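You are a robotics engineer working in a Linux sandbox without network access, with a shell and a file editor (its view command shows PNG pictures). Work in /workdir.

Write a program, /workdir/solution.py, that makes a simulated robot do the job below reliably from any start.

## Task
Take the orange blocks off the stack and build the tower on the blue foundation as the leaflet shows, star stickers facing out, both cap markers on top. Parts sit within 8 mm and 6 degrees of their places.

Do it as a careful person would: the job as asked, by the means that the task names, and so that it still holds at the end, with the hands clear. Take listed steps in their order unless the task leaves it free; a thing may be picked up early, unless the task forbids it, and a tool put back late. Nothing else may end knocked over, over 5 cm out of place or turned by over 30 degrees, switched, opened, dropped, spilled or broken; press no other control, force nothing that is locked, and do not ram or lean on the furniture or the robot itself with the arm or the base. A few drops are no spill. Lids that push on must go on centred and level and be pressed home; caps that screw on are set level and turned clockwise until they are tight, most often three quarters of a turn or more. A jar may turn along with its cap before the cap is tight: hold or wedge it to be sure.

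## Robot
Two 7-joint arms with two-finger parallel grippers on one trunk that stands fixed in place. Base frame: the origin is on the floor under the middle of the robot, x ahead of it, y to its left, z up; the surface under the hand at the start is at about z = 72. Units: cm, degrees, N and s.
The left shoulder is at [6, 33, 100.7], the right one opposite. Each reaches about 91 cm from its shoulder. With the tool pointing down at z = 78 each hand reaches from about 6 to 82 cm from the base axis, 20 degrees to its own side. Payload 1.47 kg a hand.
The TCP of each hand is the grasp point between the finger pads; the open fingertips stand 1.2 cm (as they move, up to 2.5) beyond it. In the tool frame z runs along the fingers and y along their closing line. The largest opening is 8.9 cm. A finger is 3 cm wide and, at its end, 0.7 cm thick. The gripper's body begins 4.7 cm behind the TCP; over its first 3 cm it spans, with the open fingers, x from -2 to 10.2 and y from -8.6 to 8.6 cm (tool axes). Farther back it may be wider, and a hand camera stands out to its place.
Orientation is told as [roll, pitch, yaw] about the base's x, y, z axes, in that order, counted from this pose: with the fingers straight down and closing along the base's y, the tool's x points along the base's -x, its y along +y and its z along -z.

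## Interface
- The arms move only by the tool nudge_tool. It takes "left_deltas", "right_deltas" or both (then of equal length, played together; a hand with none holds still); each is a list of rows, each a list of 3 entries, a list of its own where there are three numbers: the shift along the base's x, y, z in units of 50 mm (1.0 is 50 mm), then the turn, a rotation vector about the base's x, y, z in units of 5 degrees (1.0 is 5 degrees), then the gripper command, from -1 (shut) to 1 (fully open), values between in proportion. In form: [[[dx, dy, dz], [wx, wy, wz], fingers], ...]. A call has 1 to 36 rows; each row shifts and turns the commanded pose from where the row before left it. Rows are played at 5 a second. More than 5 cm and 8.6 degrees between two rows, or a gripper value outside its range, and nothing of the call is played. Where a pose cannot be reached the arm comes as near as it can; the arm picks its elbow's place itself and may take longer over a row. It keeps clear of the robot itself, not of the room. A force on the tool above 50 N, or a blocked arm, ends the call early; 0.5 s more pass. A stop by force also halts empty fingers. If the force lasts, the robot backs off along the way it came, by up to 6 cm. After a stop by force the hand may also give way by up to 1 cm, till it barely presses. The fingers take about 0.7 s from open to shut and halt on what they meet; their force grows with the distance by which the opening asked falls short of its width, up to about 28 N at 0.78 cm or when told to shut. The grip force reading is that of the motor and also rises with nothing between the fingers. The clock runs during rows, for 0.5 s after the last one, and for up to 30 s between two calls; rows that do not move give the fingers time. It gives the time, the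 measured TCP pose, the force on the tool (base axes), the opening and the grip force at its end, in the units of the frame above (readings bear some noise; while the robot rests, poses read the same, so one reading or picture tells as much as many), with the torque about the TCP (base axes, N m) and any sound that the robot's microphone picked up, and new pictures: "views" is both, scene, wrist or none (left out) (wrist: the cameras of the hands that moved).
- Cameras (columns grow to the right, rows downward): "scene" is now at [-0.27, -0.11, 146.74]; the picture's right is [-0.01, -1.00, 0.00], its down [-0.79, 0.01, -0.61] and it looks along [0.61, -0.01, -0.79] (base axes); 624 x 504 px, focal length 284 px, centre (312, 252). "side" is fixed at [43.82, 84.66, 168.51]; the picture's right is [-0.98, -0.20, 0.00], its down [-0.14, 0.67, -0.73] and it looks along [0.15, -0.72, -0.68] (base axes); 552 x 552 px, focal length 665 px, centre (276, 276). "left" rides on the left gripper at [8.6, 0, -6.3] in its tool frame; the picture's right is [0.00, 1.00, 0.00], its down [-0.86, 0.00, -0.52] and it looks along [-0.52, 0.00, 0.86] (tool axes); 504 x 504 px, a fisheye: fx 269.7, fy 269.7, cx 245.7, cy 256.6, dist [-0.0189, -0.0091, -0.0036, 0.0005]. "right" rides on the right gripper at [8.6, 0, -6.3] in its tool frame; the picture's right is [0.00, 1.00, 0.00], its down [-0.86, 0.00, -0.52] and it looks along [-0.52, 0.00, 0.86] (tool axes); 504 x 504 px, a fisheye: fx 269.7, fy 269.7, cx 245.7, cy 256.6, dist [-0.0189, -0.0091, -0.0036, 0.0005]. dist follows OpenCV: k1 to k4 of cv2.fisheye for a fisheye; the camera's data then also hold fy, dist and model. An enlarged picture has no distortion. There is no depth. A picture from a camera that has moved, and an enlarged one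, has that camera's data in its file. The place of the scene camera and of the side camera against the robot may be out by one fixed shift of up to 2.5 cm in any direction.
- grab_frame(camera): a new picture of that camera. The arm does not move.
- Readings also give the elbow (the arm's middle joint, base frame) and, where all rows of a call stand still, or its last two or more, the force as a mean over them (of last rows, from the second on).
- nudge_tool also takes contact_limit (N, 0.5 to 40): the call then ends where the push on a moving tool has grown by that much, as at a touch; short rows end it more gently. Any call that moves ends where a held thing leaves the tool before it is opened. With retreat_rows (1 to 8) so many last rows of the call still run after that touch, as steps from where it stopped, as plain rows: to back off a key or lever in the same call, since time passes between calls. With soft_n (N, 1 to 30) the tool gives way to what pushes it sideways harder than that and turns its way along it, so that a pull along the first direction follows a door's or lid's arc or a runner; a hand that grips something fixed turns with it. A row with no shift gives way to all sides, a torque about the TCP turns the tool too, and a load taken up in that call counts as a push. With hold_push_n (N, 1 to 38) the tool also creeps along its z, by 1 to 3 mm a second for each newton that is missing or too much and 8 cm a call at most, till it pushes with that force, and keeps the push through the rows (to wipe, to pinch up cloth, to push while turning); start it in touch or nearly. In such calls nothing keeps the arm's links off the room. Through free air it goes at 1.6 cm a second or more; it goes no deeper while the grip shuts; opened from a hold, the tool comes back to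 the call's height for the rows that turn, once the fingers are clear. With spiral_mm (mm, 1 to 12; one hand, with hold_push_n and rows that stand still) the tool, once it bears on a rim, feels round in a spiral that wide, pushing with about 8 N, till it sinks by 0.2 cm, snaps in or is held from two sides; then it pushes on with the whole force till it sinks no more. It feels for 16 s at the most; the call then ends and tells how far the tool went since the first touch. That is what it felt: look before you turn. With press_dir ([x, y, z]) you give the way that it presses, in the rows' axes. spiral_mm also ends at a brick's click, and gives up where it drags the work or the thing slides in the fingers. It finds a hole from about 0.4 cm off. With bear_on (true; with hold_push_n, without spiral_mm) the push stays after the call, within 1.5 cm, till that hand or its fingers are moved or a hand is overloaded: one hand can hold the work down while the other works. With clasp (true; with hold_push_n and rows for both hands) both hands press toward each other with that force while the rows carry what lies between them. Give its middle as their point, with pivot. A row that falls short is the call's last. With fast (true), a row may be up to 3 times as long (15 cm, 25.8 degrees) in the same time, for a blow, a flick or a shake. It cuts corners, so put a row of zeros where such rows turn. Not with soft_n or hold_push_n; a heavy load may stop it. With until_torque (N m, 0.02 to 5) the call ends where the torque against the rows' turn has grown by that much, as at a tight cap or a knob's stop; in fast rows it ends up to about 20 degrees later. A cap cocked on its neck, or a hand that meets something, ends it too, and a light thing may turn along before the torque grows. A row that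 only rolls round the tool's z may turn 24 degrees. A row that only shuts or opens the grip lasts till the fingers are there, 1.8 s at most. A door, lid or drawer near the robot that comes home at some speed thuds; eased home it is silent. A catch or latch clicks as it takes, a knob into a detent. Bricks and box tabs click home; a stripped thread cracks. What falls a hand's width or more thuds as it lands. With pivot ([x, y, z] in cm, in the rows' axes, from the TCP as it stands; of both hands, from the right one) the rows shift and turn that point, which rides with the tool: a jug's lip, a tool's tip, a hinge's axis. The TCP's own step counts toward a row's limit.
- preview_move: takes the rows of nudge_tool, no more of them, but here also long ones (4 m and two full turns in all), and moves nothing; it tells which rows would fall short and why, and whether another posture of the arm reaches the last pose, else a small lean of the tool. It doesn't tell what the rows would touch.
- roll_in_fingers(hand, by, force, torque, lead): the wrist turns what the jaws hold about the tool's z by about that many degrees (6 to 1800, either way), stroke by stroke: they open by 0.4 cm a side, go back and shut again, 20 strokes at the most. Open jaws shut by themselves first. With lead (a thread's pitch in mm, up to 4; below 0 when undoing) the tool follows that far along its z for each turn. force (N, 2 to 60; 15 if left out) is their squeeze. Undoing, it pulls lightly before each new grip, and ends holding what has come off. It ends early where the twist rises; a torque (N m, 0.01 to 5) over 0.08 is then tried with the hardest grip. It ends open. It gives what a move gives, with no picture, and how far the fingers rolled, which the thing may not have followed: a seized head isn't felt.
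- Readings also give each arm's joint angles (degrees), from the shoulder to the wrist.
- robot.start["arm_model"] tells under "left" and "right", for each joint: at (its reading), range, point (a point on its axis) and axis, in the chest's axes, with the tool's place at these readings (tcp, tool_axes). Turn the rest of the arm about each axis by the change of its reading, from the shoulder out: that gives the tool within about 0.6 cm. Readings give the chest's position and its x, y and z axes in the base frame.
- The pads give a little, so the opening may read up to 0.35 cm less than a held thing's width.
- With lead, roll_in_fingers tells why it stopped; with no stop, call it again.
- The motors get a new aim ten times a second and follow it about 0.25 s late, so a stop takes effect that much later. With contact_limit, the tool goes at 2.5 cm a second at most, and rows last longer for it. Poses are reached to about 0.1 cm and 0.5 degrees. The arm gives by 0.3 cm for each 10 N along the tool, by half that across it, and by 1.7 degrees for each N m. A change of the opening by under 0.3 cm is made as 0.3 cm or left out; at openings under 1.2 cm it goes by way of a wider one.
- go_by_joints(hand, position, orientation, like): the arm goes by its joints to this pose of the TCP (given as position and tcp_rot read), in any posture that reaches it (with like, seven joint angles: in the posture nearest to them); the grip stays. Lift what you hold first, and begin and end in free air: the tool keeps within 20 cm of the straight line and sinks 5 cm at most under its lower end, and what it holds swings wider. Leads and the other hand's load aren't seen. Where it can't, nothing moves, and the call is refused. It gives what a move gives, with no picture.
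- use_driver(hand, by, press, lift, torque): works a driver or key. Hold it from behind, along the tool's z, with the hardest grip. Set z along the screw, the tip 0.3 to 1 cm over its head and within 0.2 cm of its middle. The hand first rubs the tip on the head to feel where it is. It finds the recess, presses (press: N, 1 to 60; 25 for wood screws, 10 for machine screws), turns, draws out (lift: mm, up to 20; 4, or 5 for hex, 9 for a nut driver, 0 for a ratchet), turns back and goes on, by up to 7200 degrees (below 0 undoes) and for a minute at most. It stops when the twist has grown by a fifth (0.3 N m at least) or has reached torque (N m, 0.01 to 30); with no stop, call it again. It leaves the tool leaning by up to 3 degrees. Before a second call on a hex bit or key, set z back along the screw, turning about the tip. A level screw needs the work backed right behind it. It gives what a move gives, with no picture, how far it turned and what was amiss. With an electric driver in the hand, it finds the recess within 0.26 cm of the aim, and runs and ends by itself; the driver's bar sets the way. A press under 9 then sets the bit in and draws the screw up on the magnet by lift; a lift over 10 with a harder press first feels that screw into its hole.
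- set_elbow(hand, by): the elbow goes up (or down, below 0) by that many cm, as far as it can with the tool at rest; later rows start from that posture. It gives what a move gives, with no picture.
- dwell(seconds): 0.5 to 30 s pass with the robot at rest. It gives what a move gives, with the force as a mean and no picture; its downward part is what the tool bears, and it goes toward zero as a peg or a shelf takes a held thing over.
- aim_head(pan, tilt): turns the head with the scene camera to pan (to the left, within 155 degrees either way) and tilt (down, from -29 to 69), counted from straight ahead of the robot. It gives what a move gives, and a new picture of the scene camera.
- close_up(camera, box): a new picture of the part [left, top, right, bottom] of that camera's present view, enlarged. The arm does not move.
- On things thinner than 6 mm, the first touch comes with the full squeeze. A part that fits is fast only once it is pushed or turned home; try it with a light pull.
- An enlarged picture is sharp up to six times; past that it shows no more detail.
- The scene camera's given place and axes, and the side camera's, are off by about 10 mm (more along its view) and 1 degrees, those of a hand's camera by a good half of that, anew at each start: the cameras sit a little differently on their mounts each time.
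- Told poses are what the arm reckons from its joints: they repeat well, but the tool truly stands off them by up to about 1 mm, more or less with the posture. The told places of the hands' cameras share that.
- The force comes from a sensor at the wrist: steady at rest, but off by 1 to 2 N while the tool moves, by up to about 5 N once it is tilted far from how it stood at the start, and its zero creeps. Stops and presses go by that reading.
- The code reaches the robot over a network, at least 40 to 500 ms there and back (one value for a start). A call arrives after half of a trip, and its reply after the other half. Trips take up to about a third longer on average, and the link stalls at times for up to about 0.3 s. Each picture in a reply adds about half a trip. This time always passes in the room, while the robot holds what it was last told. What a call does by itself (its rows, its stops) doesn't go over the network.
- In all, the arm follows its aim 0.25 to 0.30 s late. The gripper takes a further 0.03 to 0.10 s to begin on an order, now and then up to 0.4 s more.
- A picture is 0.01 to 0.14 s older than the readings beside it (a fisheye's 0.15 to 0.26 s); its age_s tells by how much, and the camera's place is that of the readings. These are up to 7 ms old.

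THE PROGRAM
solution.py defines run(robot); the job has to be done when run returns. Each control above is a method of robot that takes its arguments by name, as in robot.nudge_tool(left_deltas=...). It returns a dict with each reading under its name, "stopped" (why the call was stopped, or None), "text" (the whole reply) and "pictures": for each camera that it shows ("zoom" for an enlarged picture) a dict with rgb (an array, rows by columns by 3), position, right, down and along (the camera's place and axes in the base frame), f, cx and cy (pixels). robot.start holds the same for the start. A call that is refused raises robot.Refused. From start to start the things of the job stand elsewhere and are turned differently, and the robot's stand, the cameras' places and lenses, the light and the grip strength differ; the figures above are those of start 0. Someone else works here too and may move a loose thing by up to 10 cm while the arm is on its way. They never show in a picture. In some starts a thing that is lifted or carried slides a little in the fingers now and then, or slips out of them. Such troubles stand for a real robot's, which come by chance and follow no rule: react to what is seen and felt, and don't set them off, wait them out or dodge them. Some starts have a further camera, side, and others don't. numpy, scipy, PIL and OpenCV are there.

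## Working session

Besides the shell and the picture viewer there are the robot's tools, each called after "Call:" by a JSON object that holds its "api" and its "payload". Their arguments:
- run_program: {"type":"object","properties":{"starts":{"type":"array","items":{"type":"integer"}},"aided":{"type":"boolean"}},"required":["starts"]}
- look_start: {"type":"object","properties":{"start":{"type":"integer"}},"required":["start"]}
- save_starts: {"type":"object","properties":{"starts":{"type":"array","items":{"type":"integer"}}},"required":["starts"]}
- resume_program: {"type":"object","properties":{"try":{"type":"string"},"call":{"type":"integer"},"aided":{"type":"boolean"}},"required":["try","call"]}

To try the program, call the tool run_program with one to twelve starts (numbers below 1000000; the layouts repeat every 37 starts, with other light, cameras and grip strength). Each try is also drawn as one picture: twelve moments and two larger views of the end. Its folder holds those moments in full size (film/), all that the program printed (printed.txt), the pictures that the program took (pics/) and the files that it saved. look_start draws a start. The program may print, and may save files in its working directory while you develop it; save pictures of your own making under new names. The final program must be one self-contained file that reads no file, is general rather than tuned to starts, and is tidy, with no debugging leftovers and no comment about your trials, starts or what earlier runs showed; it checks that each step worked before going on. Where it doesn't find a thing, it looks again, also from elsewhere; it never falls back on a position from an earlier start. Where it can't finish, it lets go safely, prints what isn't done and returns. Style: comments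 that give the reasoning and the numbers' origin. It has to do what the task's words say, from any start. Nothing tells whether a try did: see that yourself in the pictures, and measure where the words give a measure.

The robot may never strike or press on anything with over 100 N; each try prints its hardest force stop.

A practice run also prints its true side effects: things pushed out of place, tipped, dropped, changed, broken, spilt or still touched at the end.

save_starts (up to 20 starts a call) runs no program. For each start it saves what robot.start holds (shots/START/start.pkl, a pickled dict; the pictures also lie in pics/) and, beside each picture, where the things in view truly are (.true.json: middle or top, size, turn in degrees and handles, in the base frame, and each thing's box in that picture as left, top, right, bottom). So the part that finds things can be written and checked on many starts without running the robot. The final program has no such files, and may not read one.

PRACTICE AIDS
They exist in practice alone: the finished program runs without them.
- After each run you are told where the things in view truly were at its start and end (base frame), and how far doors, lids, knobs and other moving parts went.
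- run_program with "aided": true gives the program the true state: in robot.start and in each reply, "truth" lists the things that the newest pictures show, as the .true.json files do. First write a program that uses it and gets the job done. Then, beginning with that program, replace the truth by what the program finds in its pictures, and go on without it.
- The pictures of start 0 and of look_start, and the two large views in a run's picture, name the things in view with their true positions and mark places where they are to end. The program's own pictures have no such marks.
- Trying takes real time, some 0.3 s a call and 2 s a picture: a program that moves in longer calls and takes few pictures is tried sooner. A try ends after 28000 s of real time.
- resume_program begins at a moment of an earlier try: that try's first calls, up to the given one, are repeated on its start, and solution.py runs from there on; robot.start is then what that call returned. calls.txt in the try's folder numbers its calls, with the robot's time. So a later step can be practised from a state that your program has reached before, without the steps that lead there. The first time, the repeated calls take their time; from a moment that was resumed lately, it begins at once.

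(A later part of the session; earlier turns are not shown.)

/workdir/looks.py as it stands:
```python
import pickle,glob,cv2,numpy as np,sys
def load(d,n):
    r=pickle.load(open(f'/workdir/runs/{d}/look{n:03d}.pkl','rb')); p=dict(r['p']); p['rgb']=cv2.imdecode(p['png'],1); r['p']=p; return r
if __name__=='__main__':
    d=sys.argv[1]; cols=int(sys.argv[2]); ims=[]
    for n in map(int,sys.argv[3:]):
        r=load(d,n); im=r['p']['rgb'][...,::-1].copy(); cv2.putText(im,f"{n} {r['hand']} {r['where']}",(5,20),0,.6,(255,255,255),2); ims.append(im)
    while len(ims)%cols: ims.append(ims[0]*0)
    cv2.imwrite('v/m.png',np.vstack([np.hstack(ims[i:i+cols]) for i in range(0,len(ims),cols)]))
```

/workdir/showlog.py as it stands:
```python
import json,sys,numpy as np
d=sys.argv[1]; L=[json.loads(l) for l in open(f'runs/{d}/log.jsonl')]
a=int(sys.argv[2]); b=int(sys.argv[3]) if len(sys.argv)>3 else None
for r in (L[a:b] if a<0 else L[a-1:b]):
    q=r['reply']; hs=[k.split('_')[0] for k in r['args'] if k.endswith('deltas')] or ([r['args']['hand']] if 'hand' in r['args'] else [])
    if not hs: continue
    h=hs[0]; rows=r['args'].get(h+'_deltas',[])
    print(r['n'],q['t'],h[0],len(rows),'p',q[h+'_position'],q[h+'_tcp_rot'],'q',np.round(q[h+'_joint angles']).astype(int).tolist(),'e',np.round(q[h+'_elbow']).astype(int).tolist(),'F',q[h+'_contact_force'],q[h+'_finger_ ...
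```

Call:
{"api": "run_program", "payload": {"starts": [37,38,42,51,52,55,62,71,41,50,49,68], "aided": true}}

```text
start 37: the program ran to its end; ended at 523 s after 253 calls; force stops 0; side effects: none; picture: runs/015_start37/film.png
truly, at the start (base frame, cm): foundation plate middle [69.6, -9.7, 74.8], turned 11.0 degrees; practice block middle [55.4, 24.9, 91.5], turned -85.0 degrees; practice block middle [76.0, 26.7, 91.5], turned -85.0 degrees; practice block middle [54.6, 35.2, 91.5], turned -85.0 degrees; practice block middle [75.1, 36.9, 91.5], turned -85.0 degrees; practice block middle [55.4, 24.9, 81.3], turned -85.0 degrees; practice block middle [76.0, 26.7, 81.3], turned -85.0 degrees; practice block middle [54.6, 35.2, 81.3], turned -85.0 degrees; practice block middle [75.1, 36.9, 81.3], turned -85.0 degrees; starred practice block middle [56.3, 14.6, 81.3], turned -85.0 degrees; starred practice block middle [76.9, 16.4, 81.3], turned -85.0 degrees; cap marker middle [60.4, -49.8, 76.7], turned 119.0 degrees; cap marker middle [59.3, -34.5, 76.7], turned 44.0 degrees
truly, at the end (base frame, cm): foundation plate middle [69.6, -9.7, 74.8], turned 11.0 degrees; practice block middle [84.8, -6.8, 81.3], turned -170.0 degrees; practice block middle [64.5, -10.6, 81.3], turned -169.0 degrees; practice block middle [74.7, -8.7, 81.3], turned -170.0 degrees; practice block middle [54.5, -12.6, 81.3], turned -169.0 degrees; practice block middle [58.5, -6.6, 91.5], turned -79.0 degrees; practice block middle [78.8, -2.7, 91.5], turned -79.0 degrees; practice block middle [80.5, -13.0, 91.5], turned -80.0 degrees; practice block middle [60.6, -16.8, 91.5], turned -79.0 degrees; starred practice block middle [68.6, -4.7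, 101.7], turned 101.0 degrees; starred practice block middle [70.6, -14.7, 101.7], turned -79.0 degrees; cap marker middle [75.7, -13.8, 110.2], turned -169.0 degrees; cap marker middle [63.6, -5.6, 110.2], turned 101.0 degrees
done 523.4 real 855

start 38: the program ran to its end; ended at 552 s after 248 calls; force stops 0; side effects: none; picture: runs/015_start38/film.png
truly, at the start (base frame, cm): foundation plate middle [71.3, -8.3, 74.8], turned -161.0 degrees; practice block middle [49.9, 33.4, 91.5], turned -78.0 degrees; practice block middle [70.1, 37.9, 91.5], turned -78.0 degrees; practice block middle [47.7, 43.5, 91.5], turned -78.0 degrees; practice block middle [67.9, 47.9, 91.5], turned -78.0 degrees; practice block middle [49.9, 33.4, 81.3], turned -78.0 degrees; practice block middle [70.1, 37.9, 81.3], turned -78.0 degrees; practice block middle [47.7, 43.5, 81.3], turned -78.0 degrees; practice block middle [67.9, 47.9, 81.3], turned -78.0 degrees; starred practice block middle [52.1, 23.4, 81.3], turned -78.0 degrees; starred practice block middle [72.3, 27.8, 81.3], turned -78.0 degrees; cap marker middle [61.0, -51.6, 76.7], turned -172.0 degrees; cap marker middle [52.4, -39.5, 76.7], turned -159.0 degrees
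truly, at the end (base frame, cm): foundation plate middle [71.3, -8.3, 74.8], turned -161.0 degrees; practice block middle [85.9, -3.3, 81.3], turned -161.0 degrees; practice block middle [76.2, -6.7, 81.3], turned -161.0 degrees; practice block middle [66.5, -9.9, 81.3], turned -161.0 degrees; practice block middle [56.8, -13.3, 81.3], turned -161.0 degrees; practice block middle [59.9, -6.8, 91.5], turned -71.0 degrees; practice block middle [79.4, 0.0, 91.5], turned -71.0 degrees; practice block middle [63.2, -16.6, 91.5], turned -71.0 degrees; practice block middle [82.7, -9.8, 91.5], turned -71.0 degrees; starred practice block middle [69.6, -3.5, 101.7], turned 109.0 degrees; starred practice block middle [73.1, -13.1, 101.7], turned -71.0 degrees; cap marker middle [77.9, -11.5, 110.2], turned -160.0 degrees; cap marker middle [64.8, -5.2, 110.2], turned -161.0 degrees
done 551.9 real 874

start 42: the program ran to its end; ended at 556 s after 250 calls; force stops 0; side effects: none; picture: runs/015_start42/film.png
truly, at the start (base frame, cm): foundation plate middle [73.8, -11.6, 74.8], turned -170.0 degrees; practice block middle [50.1, 37.5, 91.5], turned -89.0 degrees; practice block middle [70.7, 37.7, 91.5], turned -89.0 degrees; practice block middle [50.0, 47.8, 91.5], turned -89.0 degrees; practice block middle [70.6, 48.0, 91.5], turned -89.0 degrees; practice block middle [50.1, 37.5, 81.3], turned -89.0 degrees; practice block middle [70.7, 37.7, 81.3], turned -89.0 degrees; practice block middle [50.0, 47.8, 81.3], turned -89.0 degrees; practice block middle [70.6, 48.0, 81.3], turned -89.0 degrees; starred practice block middle [50.2, 27.2, 81.3], turned -89.0 degrees; starred practice block middle [70.8, 27.4, 81.3], turned -89.0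 degrees; cap marker middle [55.1, -40.2, 76.7], turned -89.0 degrees; cap marker middle [69.7, -49.1, 76.7], turned 92.0 degrees
truly, at the end (base frame, cm): foundation plate middle [73.8, -11.6, 74.8], turned -170.0 degrees; practice block middle [89.1, -8.9, 81.3], turned -171.0 degrees; practice block middle [79.0, -10.7, 81.3], turned -171.0 degrees; practice block middle [58.7, -14.2, 81.3], turned -170.0 degrees; practice block middle [68.8, -12.6, 81.3], turned -171.0 degrees; practice block middle [84.9, -14.9, 91.5], turned -81.0 degrees; practice block middle [62.8, -8.3, 91.5], turned -80.0 degrees; practice block middle [83.0, -4.8, 91.5], turned -80.0 degrees; practice block middle [64.6, -18.5, 91.5], turned -81.0 degrees; starred practice block middle [72.9, -6.5, 101.7], turned 99.0 degrees; starred practice block middle [74.7, -16.6, 101.7], turned -80.0 degrees; cap marker middle [67.8, -7.4, 110.2], turned -80.0 degrees; cap marker middle [79.8, -15.7, 110.2], turned 100.0 degrees
done 556.3 real 880

start 51: the program ran to its end; ended at 438 s after 194 calls; force stops 0; side effects: none; picture: runs/015_start51/film.png
truly, at the start (base frame, cm): foundation plate middle [69.8, -13.3, 74.8], turned -163.0 degrees; practice block middle [46.6, 34.0, 91.5], turned -91.0 degrees; practice block middle [67.2, 33.6, 91.5], turned -91.0 degrees; practice block middle [46.8, 44.3, 91.5], turned -91.0 degrees; practice block middle [67.4, 43.9, 91.5], turned -91.0 degrees; practice block middle [46.6, 34.0, 81.3], turned -91.0 degrees; practice block middle [67.2, 33.6, 81.3], turned -91.0 degrees; practice block middle [46.8, 44.3, 81.3], turned -91.0 degrees; practice block middle [67.4, 43.9, 81.3], turned -91.0 degrees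; starred practice block middle [46.4, 23.7, 81.3], turned -91.0 degrees; starred practice block middle [67.0, 23.3, 81.3], turned -91.0 degrees; cap marker middle [41.3, -46.1, 76.7], turned -4.0 degrees; cap marker middle [65.6, -49.0, 76.7], turned -28.0 degrees
truly, at the end (base frame, cm): foundation plate middle [69.8, -13.3, 74.8], turned -163.0 degrees; practice block middle [84.5, -8.8, 81.3], turned -164.0 degrees; practice block middle [74.7, -11.8, 81.3], turned -164.0 degrees; practice block middle [55.1, -17.9, 81.3], turned -163.0 degrees; practice block middle [64.8, -14.8, 81.3], turned -163.0 degrees; practice block middle [58.5, -11.3, 91.5], turned -73.0 degrees; practice block middle [78.2, -5.3, 91.5], turned -73.0 degrees; practice block middle [61.4, -21.2, 91.5], turned -73.0 degrees; practice block middle [80.9, -15.3, 91.5], turned -73.0 degrees; starred practice block middle [46.3, 23.8, 81.3], turned -91.0 degrees; starred practice block middle [71.3, -18.1, 101.7], turned -73.0 degrees; cap marker middle [41.3, -46.1, 76.7], turned -4.0 degrees; cap marker middle [65.6, -49.0, 76.7], turned -28.0 degrees; stack plate middle [56.9, 33.8, 74.8], turned -91.0 degrees
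   TROUBLE the left arm was stopped: stopped in row 5 (left hand): the held thing left the tool; the commanded pose is now the measured one 0.59 [51.49 23.42 91.79]
gave up: trouble while holding
done 437.6 real 761

start 52: the program ran to its end; ended at 552 s after 276 calls; force stops 0; side effects: none; picture: runs/015_start52/film.png
truly, at the start (base frame, cm): foundation plate middle [68.3, -7.0, 74.8], turned -38.0 degrees; practice block middle [50.8, 39.3, 91.5], turned -100.0 degrees; practice block middle [71.1, 35.8, 91.5], turned -100.0 degrees; practice block middle [52.6, 49.5, 91.5], turned -100.0 degrees; practice block middle [72.9, 46.0, 91.5], turned -100.0 degrees; practice block middle [50.8, 39.3, 81.3], turned -100.0 degrees; practice block middle [71.1, 35.8, 81.3], turned -100.0 degrees; practice block middle [52.6, 49.5, 81.3], turned -100.0 degrees; practice block middle [72.9, 46.0, 81.3], turned -100.0 degrees; starred practice block middle [49.0, 29.2, 81.3], turned -100.0 degrees; starred practice block middle [69.4, 25.6, 81.3], turned -100.0 degrees; cap marker middle [39.6, -42.0, 76.7], turned 82.0 degrees; cap marker middle [64.2, -37.7, 76.7], turned -53.0 degrees
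truly, at the end (base frame, cm): foundation plate middle [68.3, -7.0, 74.8], turned -38.0 degrees; practice block middle [80.5, -16.5, 81.3], turned 142.0 degrees; practice block middle [72.5, -10.2, 81.3], turned -38.0 degrees; practice block middle [64.3, -3.9, 81.3], turned 142.0 degrees; practice block middle [56.2, 2.5, 81.3], turned 142.0 degrees; practice block middle [79.6, -9.3, 91.5], turned -128.0 degrees; practice block middle [63.4, 3.4, 91.5], turned -128.0 degrees; practice block middle [73.3, -17.3, 91.5], turned -128.0 degrees; practice block middle [57.1, -4.7, 91.5], turned -128.0 degrees; starred practice block middle [65.1, -11.1, 101.7], turned -128.0 degrees; starred practice block middle [71.4, -3.0, 101.7], turned 53.0 degrees; cap marker middle [67.4, 0.1, 110.2], turned 142.0 degrees; cap marker middle [69.2, -14.2, 110.2], turned -38.0 degrees
done 551.7 real 896

start 55: the program ran to its end; ended at 550 s after 249 calls; force stops 0; side effects: none; picture: runs/015_start55/film.png
truly, at the start (base frame, cm): foundation plate middle [73.0, -10.2, 74.8], turned 90.0 degrees; practice block middle [49.5, 32.3, 91.5], turned -86.0 degrees; practice block middle [70.1, 33.9, 91.5], turned -86.0 degrees; practice block middle [48.7, 42.6, 91.5], turned -86.0 degrees; practice block middle [69.3, 44.2, 91.5], turned -86.0 degrees; practice block middle [49.5, 32.3, 81.3], turned -86.0 degrees; practice block middle [70.1, 33.9, 81.3], turned -86.0 degrees; practice block middle [48.7, 42.6, 81.3], turned -86.0 degrees; practice block middle [69.3, 44.2, 81.3], turned -86.0 degrees; starred practice block middle [50.3, 22.0, 81.3], turned -86.0 degrees; starred practice block middle [70.9, 23.6, 81.3], turned -86.0 degrees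; cap marker middle [36.8, -49.8, 76.7], turned 71.0 degrees; cap marker middle [57.2, -44.6, 76.7], turned -64.0 degrees
truly, at the end (base frame, cm): foundation plate middle [73.0, -10.2, 74.8], turned 90.0 degrees; practice block middle [73.0, -25.6, 81.3], turned -90.0 degrees; practice block middle [73.1, -15.4, 81.3], turned -90.0 degrees; practice block middle [73.0, 5.2, 81.3], turned -90.0 degrees; practice block middle [73.0, -5.2, 81.3], turned -90.0 degrees; practice block middle [78.3, -20.4, 91.5], turned -180.0 degrees; practice block middle [78.2, 0.1, 91.5], turned -180.0 degrees; practice block middle [67.9, 0.1, 91.5], turned -179.0 degrees; practice block middle [67.9, -20.5, 91.5], turned -180.0 degrees; starred practice block middle [78.1, -10.2, 101.7], turned 0.0 degrees; starred practice block middle [67.8, -10.1, 101.7], turned -180.0 degrees; cap marker middle [67.8, -15.4, 110.2], turned 180.0 degrees; cap marker middle [78.2, -5.0, 110.2], turned 0.0 degrees
done 550.3 real 890

start 62: the program ran to its end; ended at 575 s after 273 calls; force stops 0; side effects: none; picture: runs/015_start62/film.png
truly, at the start (base frame, cm): foundation plate middle [73.7, -7.5, 74.8], turned 176.0 degrees; practice block middle [53.4, 26.3, 91.5], turned -84.0 degrees; practice block middle [73.9, 28.5, 91.5], turned -84.0 degrees; practice block middle [52.3, 36.5, 91.5], turned -84.0 degrees; practice block middle [72.8, 38.7, 91.5], turned -84.0 degrees; practice block middle [53.4, 26.3, 81.3], turned -84.0 degrees; practice block middle [73.9, 28.5, 81.3], turned -84.0 degrees; practice block middle [52.3, 36.5, 81.3], turned -84.0 degrees; practice block middle [72.8, 38.7, 81.3], turned -84.0 degrees; starred practice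 block middle [54.5, 16.0, 81.3], turned -84.0 degrees; starred practice block middle [75.0, 18.2, 81.3], turned -84.0 degrees; cap marker middle [63.0, -63.1, 76.7], turned -4.0 degrees; cap marker middle [59.3, -29.9, 76.7], turned -178.0 degrees
truly, at the end (base frame, cm): foundation plate middle [73.7, -7.5, 74.8], turned 176.0 degrees; practice block middle [88.9, -8.5, 81.3], turned 176.0 degrees; practice block middle [58.3, -6.4, 81.3], turned 176.0 degrees; practice block middle [68.4, -7.0, 81.3], turned 176.0 degrees; practice block middle [78.8, -7.8, 81.3], turned 176.0 degrees; practice block middle [84.1, -3.1, 91.5], turned -94.0 degrees; practice block middle [63.8, -1.6, 91.5], turned -94.0 degrees; practice block middle [83.4, -13.4, 91.5], turned -94.0 degrees; practice block middle [63.1, -11.9, 91.5], turned -94.0 degrees; starred practice block middle [73.3, -12.7, 101.7], turned -94.0 degrees; starred practice block middle [74.1, -2.3, 101.7], turned 86.0 degrees; cap marker middle [69.0, -2.1, 110.2], turned 86.0 degrees; cap marker middle [78.4, -13.0, 110.2], turned 176.0 degrees
done 575.1 real 948

start 71: the program ran to its end; ended at 352 s after 164 calls; force stops 0; side effects: none; picture: runs/015_start71/film.png
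truly, at the start (base frame, cm): foundation plate middle [48.7, -14.5, 74.8], turned -167.0 degrees; practice block middle [44.1, 22.3, 91.5], turned -80.0 degrees; practice block middle [64.5, 25.4, 91.5], turned -79.0 degrees; practice block middle [42.1, 32.6, 91.5], turned -80.0 degrees; practice block middle [62.7, 35.8, 91.5], turned -80.0 degrees; practice block middle [44.0, 22.1, 81.3], turned -80.0 degrees; practice block middle [64.4, 25.5, 81.3], turned -80.0 degrees; practice block middle [42.3, 32.4, 81.3], turned -80.0 degrees; practice block middle [62.8, 35.8, 81.3], turned -80.0 degrees; starred practice block middle [45.8, 11.9, 81.3], turned -80.0 degrees; starred practice block middle [66.1, 15.4, 81.3], turned -80.0 degrees; cap marker middle [58.5, -49.8, 76.7], turned -118.0 degrees; cap marker middle [63.7, -37.4, 76.7], turned 86.0 degrees
truly, at the end (base frame, cm): foundation plate middle [48.7, -14.5, 74.8], turned -167.0 degrees; practice block middle [63.8, -11.0, 81.3], turned -167.0 degrees; practice block middle [53.8, -13.4, 81.3], turned -167.0 degrees; practice block middle [43.7, -15.7, 81.3], turned -167.0 degrees; practice block middle [33.8, -18.0, 81.3], turned -167.0 degrees; practice block middle [37.5, -11.8, 91.5], turned -77.0 degrees; practice block middle [57.6, -7.2, 91.5], turned -77.0 degrees; practice block middle [59.9, -17.3, 91.5], turned -77.0 degrees; practice block middle [39.9, -21.9, 91.5], turned -77.0 degrees; starred practice block middle [45.9, 12.1, 81.3], turned -80.0 degrees; starred practice block middle [66.1, 15.4, 81.3], turned -80.0 degrees; cap marker middle [58.5, -49.8, 76.7], turned -118.0 degrees; cap marker middle [63.7, -37.4, 76.7], turned 86.0 degrees; stack plate middle [54.2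, 24.0, 74.8], turned -80.0 degrees
   TROUBLE the right arm was stopped: stopped in row 5 (right hand): the held thing left the tool; the commanded pose is now the measured one 1.81 [50.87 12.8  91.29]
gave up: trouble while holding
done 351.7 real 588

start 41: the program ran to its end; ended at 661 s after 283 calls; force stops 0; side effects: none; picture: runs/015_start41/film.png
truly, at the start (base frame, cm): foundation plate middle [56.1, -22.3, 74.8], turned -162.0 degrees; practice block middle [54.9, 25.6, 91.5], turned -105.0 degrees; practice block middle [74.8, 20.1, 91.5], turned -105.0 degrees; practice block middle [57.6, 35.5, 91.5], turned -105.0 degrees; practice block middle [77.5, 30.1, 91.5], turned -105.0 degrees; practice block middle [54.9, 25.6, 81.3], turned -105.0 degrees; practice block middle [74.8, 20.1, 81.3], turned -105.0 degrees; practice block middle [57.6, 35.5, 81.3], turned -105.0 degrees; practice block middle [77.5, 30.1, 81.3], turned -105.0 degrees; starred practice block middle [52.2, 15.6, 81.3], turned -105.0 degrees; starred practice block middle [72.1, 10.2, 81.3], turned -105.0 degrees; cap marker middle [43.5, -49.3, 76.7], turned 111.0 degrees; cap marker middle [74.7, -49.0, 76.7], turned 173.0 degrees
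truly, at the end (base frame, cm): foundation plate middle [56.1, -22.3, 74.8], turned -162.0 degrees; practice block middle [41.5, -27.1, 81.3], turned -162.0 degrees; practice block middle [70.8, -17.6, 81.3], turned -162.0 degrees; practice block middle [51.2, -24.0, 81.3], turned -162.0 degrees; practice block middle [61.1, -20.8, 81.3], turned -162.0 degrees; practice block middle [64.5, -14.2, 91.5], turned -72.0 degrees; practice block middle [44.8, -20.6, 91.5], turned -72.0 degrees; practice block middle [67.5, -24.0, 91.5], turned -72.0 degrees; practice block middle [48.0, -30.4, 91.5], turned 108.0 degrees; starred practice block middle [57.7, -27.3, 101.7], turned -72.0 degrees; starred practice block middle [54.7, -17.4, 101.7], turned 108.0 degrees; cap marker middle [62.6, -25.6, 110.2], turned 108.0 degrees; cap marker middle [49.5, -18.9, 110.2], turned -162.0 degrees
   TROUBLE the grip on a cap failed 3.36 [ 70.8  -48.55  87.41]
   lost cap [ 74.7 -49.   72. ] [{'name': 'cap marker', 'centre': [74.7, -43.6, 76.7], 'size': [8.6, 8.6, 9.4], 'yaw': 172.0, 'tilt': 0, 'foot_top_z': [72.0, 81.4]}]
done 660.8 real 980

start 50: the program ran to its end; ended at 587 s after 304 calls; force stops 0; side effects: none; picture: runs/015_start50/film.png
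truly, at the start (base frame, cm): foundation plate middle [45.5, -31.9, 74.8], turned 84.0 degrees; practice block middle [53.1, 22.1, 91.5], turned -89.0 degrees; practice block middle [73.8, 22.4, 91.5], turned -89.0 degrees; practice block middle [53.0, 32.4, 91.5], turned -89.0 degrees; practice block middle [73.6, 32.7, 91.5], turned -89.0 degrees; practice block middle [53.1, 22.1, 81.3], turned -89.0 degrees; practice block middle [73.8, 22.4, 81.3], turned -89.0 degrees; practice block middle [53.0, 32.4, 81.3], turned -89.0 degrees; practice block middle [73.6, 32.7, 81.3], turned -89.0 degrees; starred practice block middle [53.3, 11.8, 81.3], turned -89.0 degrees; starred practice block middle [73.9, 12.1, 81.3], turned -89.0 degrees; cap marker middle [49.2, -66.0, 76.7], turned 126.0 degrees; cap marker middle [79.3, -28.2, 76.7], turned -23.0 degrees
truly, at the end (base frame, cm): foundation plate middle [45.5, -31.9, 74.8], turned 84.0 degrees; practice block middle [44.0, -47.3, 81.3], turned -96.0 degrees; practice block middle [44.9, -37.0, 81.3], turned -96.0 degrees; practice block middle [46.1, -26.8, 81.3], turned -96.0 degrees; practice block middle [47.2, -16.6, 81.3], turned -96.0 degrees; practice block middle [39.3, -41.6, 91.5], turned 174.0 degrees; practice block middle [51.8, -22.2, 91.5], turned 174.0 degrees; practice block middle [41.4, -21.0, 91.5], turned 174.0 degrees; practice block middle [49.6, -42.8, 91.5], turned 174.0 degrees; starred practice block middle [50.7, -32.4, 101.7], turned -6.0 degrees; starred practice block middle [40.4, -31.3, 101.7], turned 174.0 degrees; cap marker middle [39.8, -36.5, 110.2], turned 174.0 degrees; cap marker middle [51.1, -27.3, 110.2], turned -6.0 degrees
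   TROUBLE the left arm was stopped: stopped in row 5 (left hand): the held thing left the tool; the commanded pose is now the measured one 0.0 [ 47.88  32.28 101.52]
done 586.7 real 981

start 49: the program ran to its end; ended at 542 s after 267 calls; force stops 0; side effects: none; picture: runs/015_start49/film.png
truly, at the start (base frame, cm): foundation plate middle [67.8, -5.1, 74.8], turned 175.0 degrees; practice block middle [52.6, 30.5, 91.5], turned -84.0 degrees; practice block middle [73.1, 32.5, 91.5], turned -84.0 degrees; practice block middle [51.6, 40.7, 91.5], turned -84.0 degrees; practice block middle [72.1, 42.8, 91.5], turned -84.0 degrees; practice block middle [52.6, 30.5, 81.3], turned -84.0 degrees; practice block middle [73.1, 32.5, 81.3], turned -84.0 degrees; practice block middle [51.6, 40.7, 81.3], turned -84.0 degrees; practice block middle [72.1, 42.8, 81.3], turned -84.0 degrees; starred practice block middle [53.6, 20.2, 81.3], turned -84.0 degrees; starred practice block middle [74.1, 22.2, 81.3], turned -84.0 degrees; cap marker middle [46.9, -30.4, 76.7], turned -137.0 degrees; cap marker middle [60.8, -36.7, 76.7], turned 89.0 degrees
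truly, at the end (base frame, cm): foundation plate middle [67.8, -5.1, 74.8], turned 175.0 degrees; practice block middle [73.0, -5.6, 81.3], turned 175.0 degrees; practice block middle [62.7, -4.6, 81.3], turned 175.0 degrees; practice block middle [52.4, -3.8, 81.3], turned 175.0 degrees; practice block middle [83.3, -6.5, 81.3], turned 175.0 degrees; practice block middle [78.5, -0.7, 91.5], turned -95.0 degrees; practice block middle [58.0, 1.0, 91.5], turned -95.0 degrees; practice block middle [77.6, -11.1, 91.5], turned -95.0 degrees; practice block middle [57.2, -9.4, 91.5], turned -95.0 degrees; starred practice block middle [67.3, -10.2, 101.7], turned -95.0 degrees; starred practice block middle [68.3, 0.0, 101.7], turned 85.0 degrees; cap marker middle [63.1, 0.6, 110.2], turned -95.0 degrees; cap marker middle [72.4, -10.7, 110.2], turned 85.0 degrees
done 542.4 real 902

start 68: the program ran to its end; ended at 464 s after 193 calls; force stops 0; side effects: none; picture: runs/015_start68/film.png
truly, at the start (base frame, cm): foundation plate middle [64.5, -6.9, 74.8], turned 178.0 degrees; practice block middle [44.7, 36.2, 91.5], turned -77.0 degrees; practice block middle [64.8, 40.7, 91.5], turned -77.0 degrees; practice block middle [42.4, 46.3, 91.5], turned -77.0 degrees; practice block middle [62.6, 50.8, 91.5], turned -77.0 degrees; practice block middle [44.7, 36.2, 81.3], turned -77.0 degrees; practice block middle [64.8, 40.7, 81.3], turned -77.0 degrees; practice block middle [42.4, 46.3, 81.3], turned -77.0 degrees; practice block middle [62.6, 50.8, 81.3], turned -77.0 degrees; starred practice block middle [46.9, 26.2, 81.3], turned -77.0 degrees; starred practice block middle [67.1, 30.7, 81.3], turned -77.0 degrees; cap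 marker middle [31.5, -14.6, 76.7], turned 37.0 degrees; cap marker middle [42.5, -40.9, 76.7], turned -93.0 degrees
truly, at the end (base frame, cm): foundation plate middle [64.5, -6.9, 74.8], turned 178.0 degrees; practice block middle [69.8, -7.3, 81.3], turned 178.0 degrees; practice block middle [80.1, -7.6, 81.3], turned 178.0 degrees; practice block middle [59.5, -6.7, 81.3], turned 178.0 degrees; practice block middle [49.3, -6.5, 81.3], turned 178.0 degrees; practice block middle [74.9, -2.2, 91.5], turned -92.0 degrees; practice block middle [54.6, -1.6, 91.5], turned -91.0 degrees; practice block middle [74.7, -12.4, 91.5], turned -92.0 degrees; practice block middle [54.2, -11.8, 91.5], turned -92.0 degrees; starred practice block middle [44.0, 9.4, 78.5], turned 97.0 degrees; starred practice block middle [67.1, 30.7, 81.3], turned -77.0 degrees; cap marker middle [31.5, -14.6, 76.7], turned 37.0 degrees; cap marker middle [42.5, -40.9, 76.7], turned -93.0 degrees
   TROUBLE the right arm was stopped: stopped in row 7 (right hand): the held thing left the tool; the commanded pose is now the measured one 0.0 [ 42.49  20.44 100.86]
   lost block [46.9  26.2  74.95] [{'name': 'starred practice block', 'centre': [44.0, 9.4, 78.5], 'size': [10.1, 20.3, 12.7], 'yaw': 97.0, 'tilt': 176, 'foot_top_z': [71.8, 85.2]}]
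gave up: lost
done 463.3 real 740
```

```bash
cd /workdir; for s in 41 51 71 50 68; do echo "== $s"; grep -B6 -A3 TROUBLE runs/015_start$s/out.txt | cut -c1-200; done; grep -h "in hand" runs/015_*/out.txt | awk '{gsub(/[\[\]]/," "); if ($5<-0.25|| $3>0.3||$3<-0.3||$4>0.3||$4<-0.3) print}' | head -40; grep -h "seat" runs/015_*/out.txt | awk '{gsub(/[\[\]]/," "); if ($4>0.4||$4<-0.4) print}' | cut -c1-100
```

```text
== 41
   gripped 5.24 [1.5 0.2 0. ]
   lifted 5.24 [ 1.3  0.  -2.2]
   in hand [-0.06 -0.15 -0.02] yaw -0.1 tilt 0 model tilt 0.1 gap 5.24
   seat [ 0.07  0.05 -0.07] [-0.9 -0.9  0.2] 5.24 stopped in row 16 (right hand): the forc
   placed [-0.18  0.06 -0.05] 0.0 0
473s step 6, front cap right lean 0 tip 0 [ 74.7 -49.   72. ] [ 62.6 -25.6 105.6]
   TROUBLE the grip on a cap failed 3.36 [ 70.8  -48.55  87.41]
   lost cap [ 74.7 -49.   72. ] [{'name': 'cap marker', 'centre': [74.7, -43.6, 76.7], 'size': [8.6, 8.6, 9.4], 'yaw': 172.0, 'tilt': 0, 'foot_top_z': [72.0, 81.4]}]
541s step 6, front cap right lean 0 tip 0 [ 43.5 -49.3  72. ] [ 62.6 -25.6 105.6]
   gripped 0.81 [ 0.  -0.5  0.4]
== 51
   lifted 5.32 [-0.1 -0.6 -2.4]
   in hand [ 0.07 -0.04 -0.08] yaw 0.0 tilt 0 model tilt 0.2 gap 5.32
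   seat [ 0.07  0.08 -0.21] [-0.2 -0.2 -0.5] 5.32 stopped in row 13 (left hand): the force
   placed [ 0.03  0.12 -0.05] 0.0 0
420s step 5, back starred block left lean 40 tip 0 [46.4 23.7 75. ] [68.3 -8.4 95.4]
   gripped 5.28 [-0.2 -0.3  0. ]
   TROUBLE the left arm was stopped: stopped in row 5 (left hand): the held thing left the tool; the commanded pose is now the measured one 0.59 [51.49 23.42 91.79]
gave up: trouble while holding
done 437.6 real 761
== 71
   lifted 5.28 [ 0.2  0.3 -2.2]
   in hand [ 0.11 -0.08  0.03] yaw 0.1 tilt 0 model tilt 0.2 gap 5.28
   seat [ 0.06 -0.09 -0.07] [ 0.   0.1 -1.6] 5.28 stopped in row 17 (left hand): the force
   placed [ 0.06 -0.08 -0.05] -0.0 0
330s step 5, front starred block right lean 0 tip 0 [45.8 11.9 75. ] [ 49.9 -19.5  95.4]
   gripped 5.36 [-0.1 -0.1  0. ]
   TROUBLE the right arm was stopped: stopped in row 5 (right hand): the held thing left the tool; the commanded pose is now the measured one 1.81 [50.87 12.8  91.29]
gave up: trouble while holding
done 351.7 real 588
== 50
   lifted 5.27 [-0.6 -0.4 -1.7]
   in hand [-0.11 -0.07 -0.01] yaw -0.2 tilt 0 model tilt 0.1 gap 5.27
   seat [-0.02 -0.   -0.02] [-0.2 -0.7  0.5] 5.27 stopped in row 16 (left hand): the force
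   placed [-0.06  0.02 -0.05] 0.0 0
141s step 2, block 3 left lean 0 tip 0 [53.  32.4 85.2] [ 46.  -26.8  75. ]
   gripped 5.33 [-0.3  0.2  0. ]
   TROUBLE the left arm was stopped: stopped in row 5 (left hand): the held thing left the tool; the commanded pose is now the measured one 0.0 [ 47.88  32.28 101.52]
195s step 2, block 3 left lean 0 tip 0 [52.9 32.6 85.2] [ 46.  -26.8  75. ]
   gripped 5.33 [-0.3  0.2 -0.1]
   lifted 5.33 [-0.1  0.  -1.9]
== 68
   in hand [-0.2   0.02 -0.62] yaw -0.0 tilt 1 model tilt 0.1 gap 5.11
   seat [ 0.08 -0.03 -0.04] [ 0.3  0.  -0.6] 5.11 stopped in row 18 (left hand): the force
   placed [ 0.17 -0.01 -0.05] -0.0 0
385s step 5, front starred block right lean 0 tip 0 [46.9 26.2 75. ] [ 64.3 -12.   95.4]
   gripped 5.33 [-1.1 -0.5  0.6]
   lifted 5.33 [-0.5 -0.2 -2.1]
   TROUBLE the right arm was stopped: stopped in row 7 (right hand): the held thing left the tool; the commanded pose is now the measured one 0.0 [ 42.49  20.44 100.86]
   lost block [46.9  26.2  74.95] [{'name': 'starred practice block', 'centre': [44.0, 9.4, 78.5], 'size': [10.1, 20.3, 12.7], 'yaw': 97.0, 'tilt': 176, 'foot_top_z': [71.8, 85.2]}]
gave up: lost
done 463.3 real 740
   in hand   0.04 -0.02 -0.26  yaw -0.0 tilt 15 model tilt 16.0 gap 5.21
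   in hand  -0.09 -0.02 -0.31  yaw 0.3 tilt 1 model tilt 0.1 gap 5.21
   in hand   0.11 -0.01 -0.91  yaw -0.0 tilt 4 model tilt 0.2 gap 0.8
   in hand  -0.1   0.03 -0.33  yaw -0.2 tilt 0 model tilt 0.1 gap 5.15
   in hand  -0.11 -0.06 -0.69  yaw -0.0 tilt 1 model tilt 0.4 gap 5.08
   in hand  -0.   -0.03 -0.68  yaw -0.2 tilt 1 model tilt 0.1 gap 5.04
   in hand   0.03 -0.02 -0.55  yaw -0.0 tilt 1 model tilt 0.2 gap 5.13
   in hand  -0.    0.07 -0.63  yaw -0.1 tilt 1 model tilt 0.4 gap 5.12
   in hand  -0.15  0.06 -0.59  yaw -0.1 tilt 1 model tilt 0.1 gap 5.15
   in hand  -0.13  0.05 -0.35  yaw 0.3 tilt 1 model tilt 0.1 gap 5.14
   in hand  -0.11 -0.04 -0.68  yaw 0.1 tilt 1 model tilt 0.1 gap 5.08
   in hand  -0.05 -0.12 -0.61  yaw 0.4 tilt 1 model tilt 0.2 gap 0.79
   in hand  -0.14 -0.02 -1.13  yaw -0.1 tilt 2 model tilt 0.2 gap 4.91
   in hand   0.02  0.05 -0.39  yaw -0.1 tilt 1 model tilt 0.2 gap 5.17
   in hand  -0.2   0.02 -0.62  yaw -0.0 tilt 1 model tilt 0.1 gap 5.11
   in hand  -0.04 -0.1  -0.47  yaw -0.3 tilt 0 model tilt 0.3 gap 5.17
   seat  -0.07  0.01  0.99   0.4 0.5 0.3  0.8 stopped in row 12 (right hand): the forc
   seat  -0.01 -0.02  0.56   0.2 0.4 1.9  5.12 stopped in row 15 (left hand): the force
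```

```bash
cd /workdir && python3 - <<'E'
import json,numpy as np
L=[json.loads(l) for l in open('runs/015_start41/log.jsonl')]
last=None
for r in L:
    c=[t for t in r['reply']['truth'] if t[0].startswith('cap') and t[1][0]>70]
    if c and (last is None or c[0][1]!=last) and r['n']>1:
        print(r['n'],r['call'],r['reply'].get('t'),c[0],r['reply'].get('right_position'))
    if c: last=c[0][1]
E
python3 showlog.py 015_start41 205 222 | cut -c1-260
```

```text
199 nudge_tool 488.1 ['cap marker', [74.7, -43.6, 76.7], 172.0, 0] [70.89, -48.48, 83.74]
200 nudge_tool 489.4 ['cap marker', [74.8, -43.6, 76.7], 172.0, 0] [70.86, -48.47, 83.76]
201 nudge_tool 491.4 ['cap marker', [74.7, -43.6, 76.7], 172.0, 0] [70.8, -48.55, 87.41]
249 nudge_tool 592.8 ['cap marker', [74.7, -43.6, 80.4], 172.0, 0] [74.12, -47.46, 84.85]
205 500.0 l 0 p [34.06, 43.98, 126.0] [-0.1, 45.0, 120.0] q [-56, -23, -1, 101, 45, 118, -101] e [2, 28, 130] F [0.2, -0.3, -0.2] 8.88 []
207 505.8 l 0 p [42.06, 43.96, 124.01] [0.1, 0.1, -59.7] q [-17, -10, 0, 82, 0, 108, 103] e [6, 33, 130] F [0.1, -0.4, -0.1] 8.88 []
209 510.2 l 0 p [44.06, 43.95, 124.04] [0.2, 34.9, -179.9] q [-23, -36, 0, 117, 14, 66, -25] e [-6, 28, 128] F [0.1, -0.3, -0.1] 8.88 []
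211 512.8 l 0 p [44.06, 15.94, 123.97] [-0.1, 39.9, 139.9] q [17, -35, 0, 120, 17, 59, -27] e [-6, 37, 128] F [0.2, -0.5, -0.1] 8.88 []
213 515.9 l 0 p [46.04, 7.94, 124.06] [-0.1, 0.0, 89.9] q [28, 12, 5, 56, -1, 113, -57] e [15, 27, 128] F [0.2, -0.2, 0.0] 8.88 []
215 519.5 l 0 p [34.01, 44.04, 126.02] [-0.1, 45.3, 120.2] q [-57, -23, -1, 101, 45, 118, -101] e [2, 28, 130] F [0.3, -0.2, -0.3] 8.88 []
216 521.3 r 2 p [33.99, -43.98, 126.03] [0.2, 44.8, -120.0] q [-57, -23, -1, 101, 45, 118, -101] e [2, -28, 130] F [1.8, -0.4, -0.1] 8.88 []
217 522.5 r 0 p [33.99, -43.98, 126.04] [0.2, 44.8, -120.0] q [-57, -23, -1, 101, 45, 118, -101] e [2, -28, 130] F [1.8, -0.4, -0.1] 8.88 []
219 528.3 r 0 p [42.0, -43.96, 124.04] [0.0, 0.1, 60.0] q [-18, -10, 1, 82, 0, 109, 103] e [6, -33, 130] F [-0.1, -0.2, 0.2] 8.88 []
221 532.6 r 0 p [44.01, -43.97, 124.04] [-0.2, 35.0, 179.8] q [-23, -36, 0, 117, 14, 66, -25] e [-6, -28, 128] F [1.1, -1.0, 0.0] 8.88 []
```

```bash
cd /workdir && python3 showlog.py 015_start41 192 201 | cut -c1-330; python3 - <<'E'
import json
L=[json.loads(l) for l in open('/workdir/runs/015_start41/log.jsonl')]
for r in L[192:200]: print(r['n'],r['call'],[t for t in r['reply']['truth'] if t[0].startswith('cap')])
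for d,a in (('51',None),('71',None),('50',None),('68',None)):
    L=[json.loads(l) for l in open(f'/workdir/runs/015_start{d}/log.jsonl')]
    for k,r in enumerate(L):
        if 'left the tool' in (r['reply'].get('stopped') or ''):
            h=[x for x in r['args'] if x.endswith('deltas')][0][:-7]
            for q in L[k-3:k+1]: print(d,q['n'],q['reply']['t'],q['reply'][h+'_position'],len(q['args'][h+'_deltas']),q['reply'][h+'_finger_gap'])
E
```

```text
192 470.5 r 8 p [58.87, -14.07, 116.16] [0.1, 29.9, 108.0] q [56, 31, -41, 54, -10, 102, 89] e [19, -20, 124] F [-0.4, -0.7, 0.3] 7.36 []
195 474.8 r 3 p [57.56, -14.58, 117.07] [0.1, 29.9, 108.0] q [58, 28, -42, 57, -12, 102, 89] e [18, -20, 125] F [-0.4, -0.7, 0.0] 3.36 []
196 479.6 r 0 p [58.11, -45.49, 117.02] [-0.2, 0.2, -97.2] q [-12, 19, -3, 59, 1, 103, -97] e [20, -36, 127] F [0.0, -0.1, 0.0] 3.36 []
197 483.1 r 12 p [70.76, -48.5, 89.32] [-0.2, 0.2, -97.1] q [-12, 44, -2, 65, 1, 71, -97] e [30, -38, 118] F [0.0, -0.1, 0.2] 3.36 []
199 488.1 r 20 p [70.89, -48.48, 83.74] [0.7, -0.2, -97.1] q [-12, 46, -1, 71, 1, 62, -97] e [30, -38, 117] F [-0.8, -0.3, 2.2] 3.36 ["stopped in row 17 (right hand): the force on the tool changed by as much as was asked; the commanded pose now lies on the row's line, as far along as the tool got"]
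200 489.4 r 2 p [70.86, -48.47, 83.76] [0.4, -0.2, -97.1] q [-12, 47, -1, 70, 1, 63, -97] e [30, -39, 117] F [0.9, -0.4, 2.6] 3.4 []
201 491.4 r 5 p [70.8, -48.55, 87.41] [0.2, -0.2, -97.1] q [-13, 45, -1, 68, 1, 67, -97] e [30, -38, 118] F [0.1, -0.4, 0.0] 3.36 []
193 grab_frame [['cap marker', [43.5, -49.3, 76.7], 111.0, 0], ['cap marker', [74.7, -49.0, 76.7], 173.0, 0]]
194 dwell [['cap marker', [43.5, -49.3, 76.7], 111.0, 0], ['cap marker', [74.7, -49.0, 76.7], 173.0, 0]]
195 nudge_tool [['cap marker', [43.5, -49.3, 76.7], 111.0, 0], ['cap marker', [74.7, -49.0, 76.7], 173.0, 0]]
196 go_by_joints [['cap marker', [43.5, -49.3, 76.7], 111.0, 0], ['cap marker', [74.7, -49.0, 76.7], 173.0, 0]]
197 nudge_tool [['cap marker', [43.5, -49.3, 76.7], 111.0, 0], ['cap marker', [74.7, -49.0, 76.7], 173.0, 0]]
198 grab_frame [['cap marker', [43.5, -49.3, 76.7], 111.0, 0], ['cap marker', [74.7, -49.0, 76.7], 173.0, 0]]
199 nudge_tool [['cap marker', [43.5, -49.3, 76.7], 111.0, 0], ['cap marker', [74.7, -43.6, 76.7], 172.0, 0]]
200 nudge_tool [['cap marker', [43.5, -49.3, 76.7], 111.0, 0], ['cap marker', [74.8, -43.6, 76.7], 172.0, 0]]Traceback (most recent call last):
  File "<stdin>", line 9, in <module>
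KeyError: 't'
```

```bash
cd /workdir && ls runs/015_start68/look* | tail -1; python3 looks.py 015_start68 4 45 46 47 48 49 50 52 53
```

```text
runs/015_start68/look053.pkl
```

View /workdir/v/m.png

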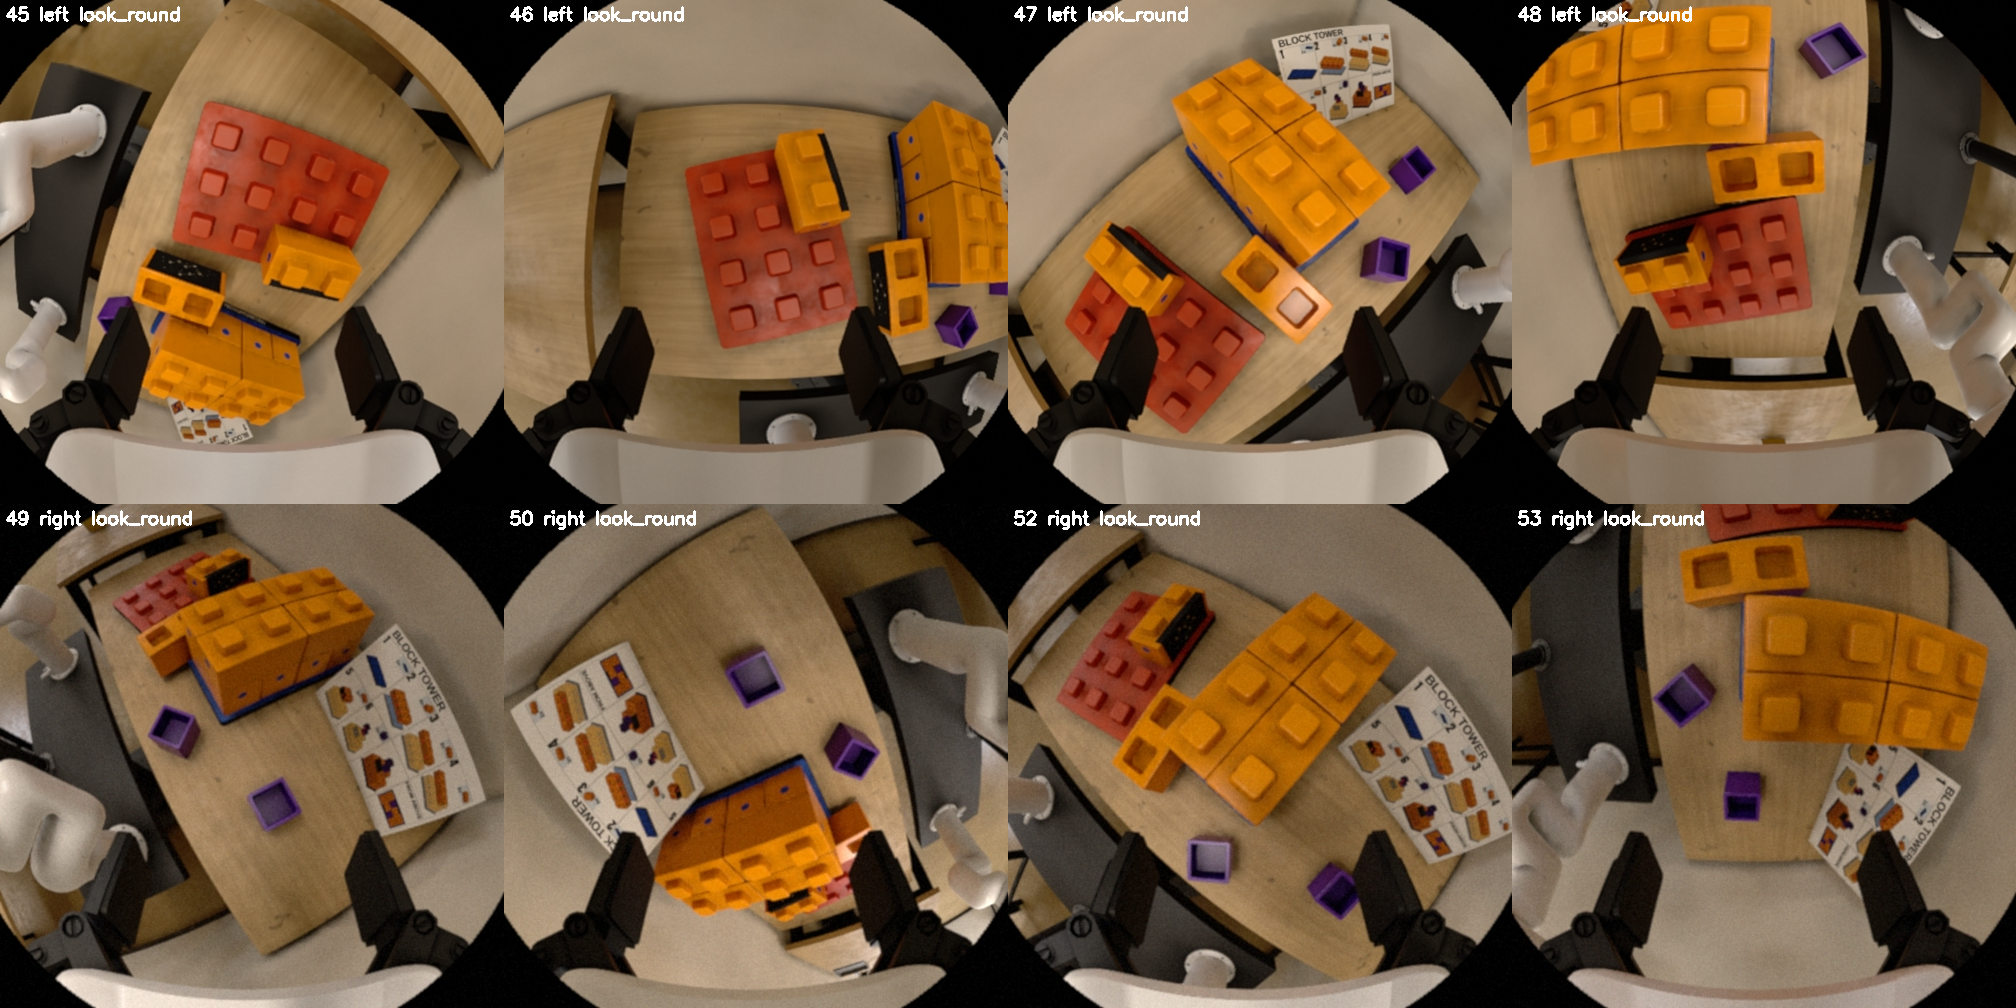

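```bash
cd /workdir && python3 looks.py 013_start13 4 18 19 20 21 22 23 24 25
```

```text
(no output)
```

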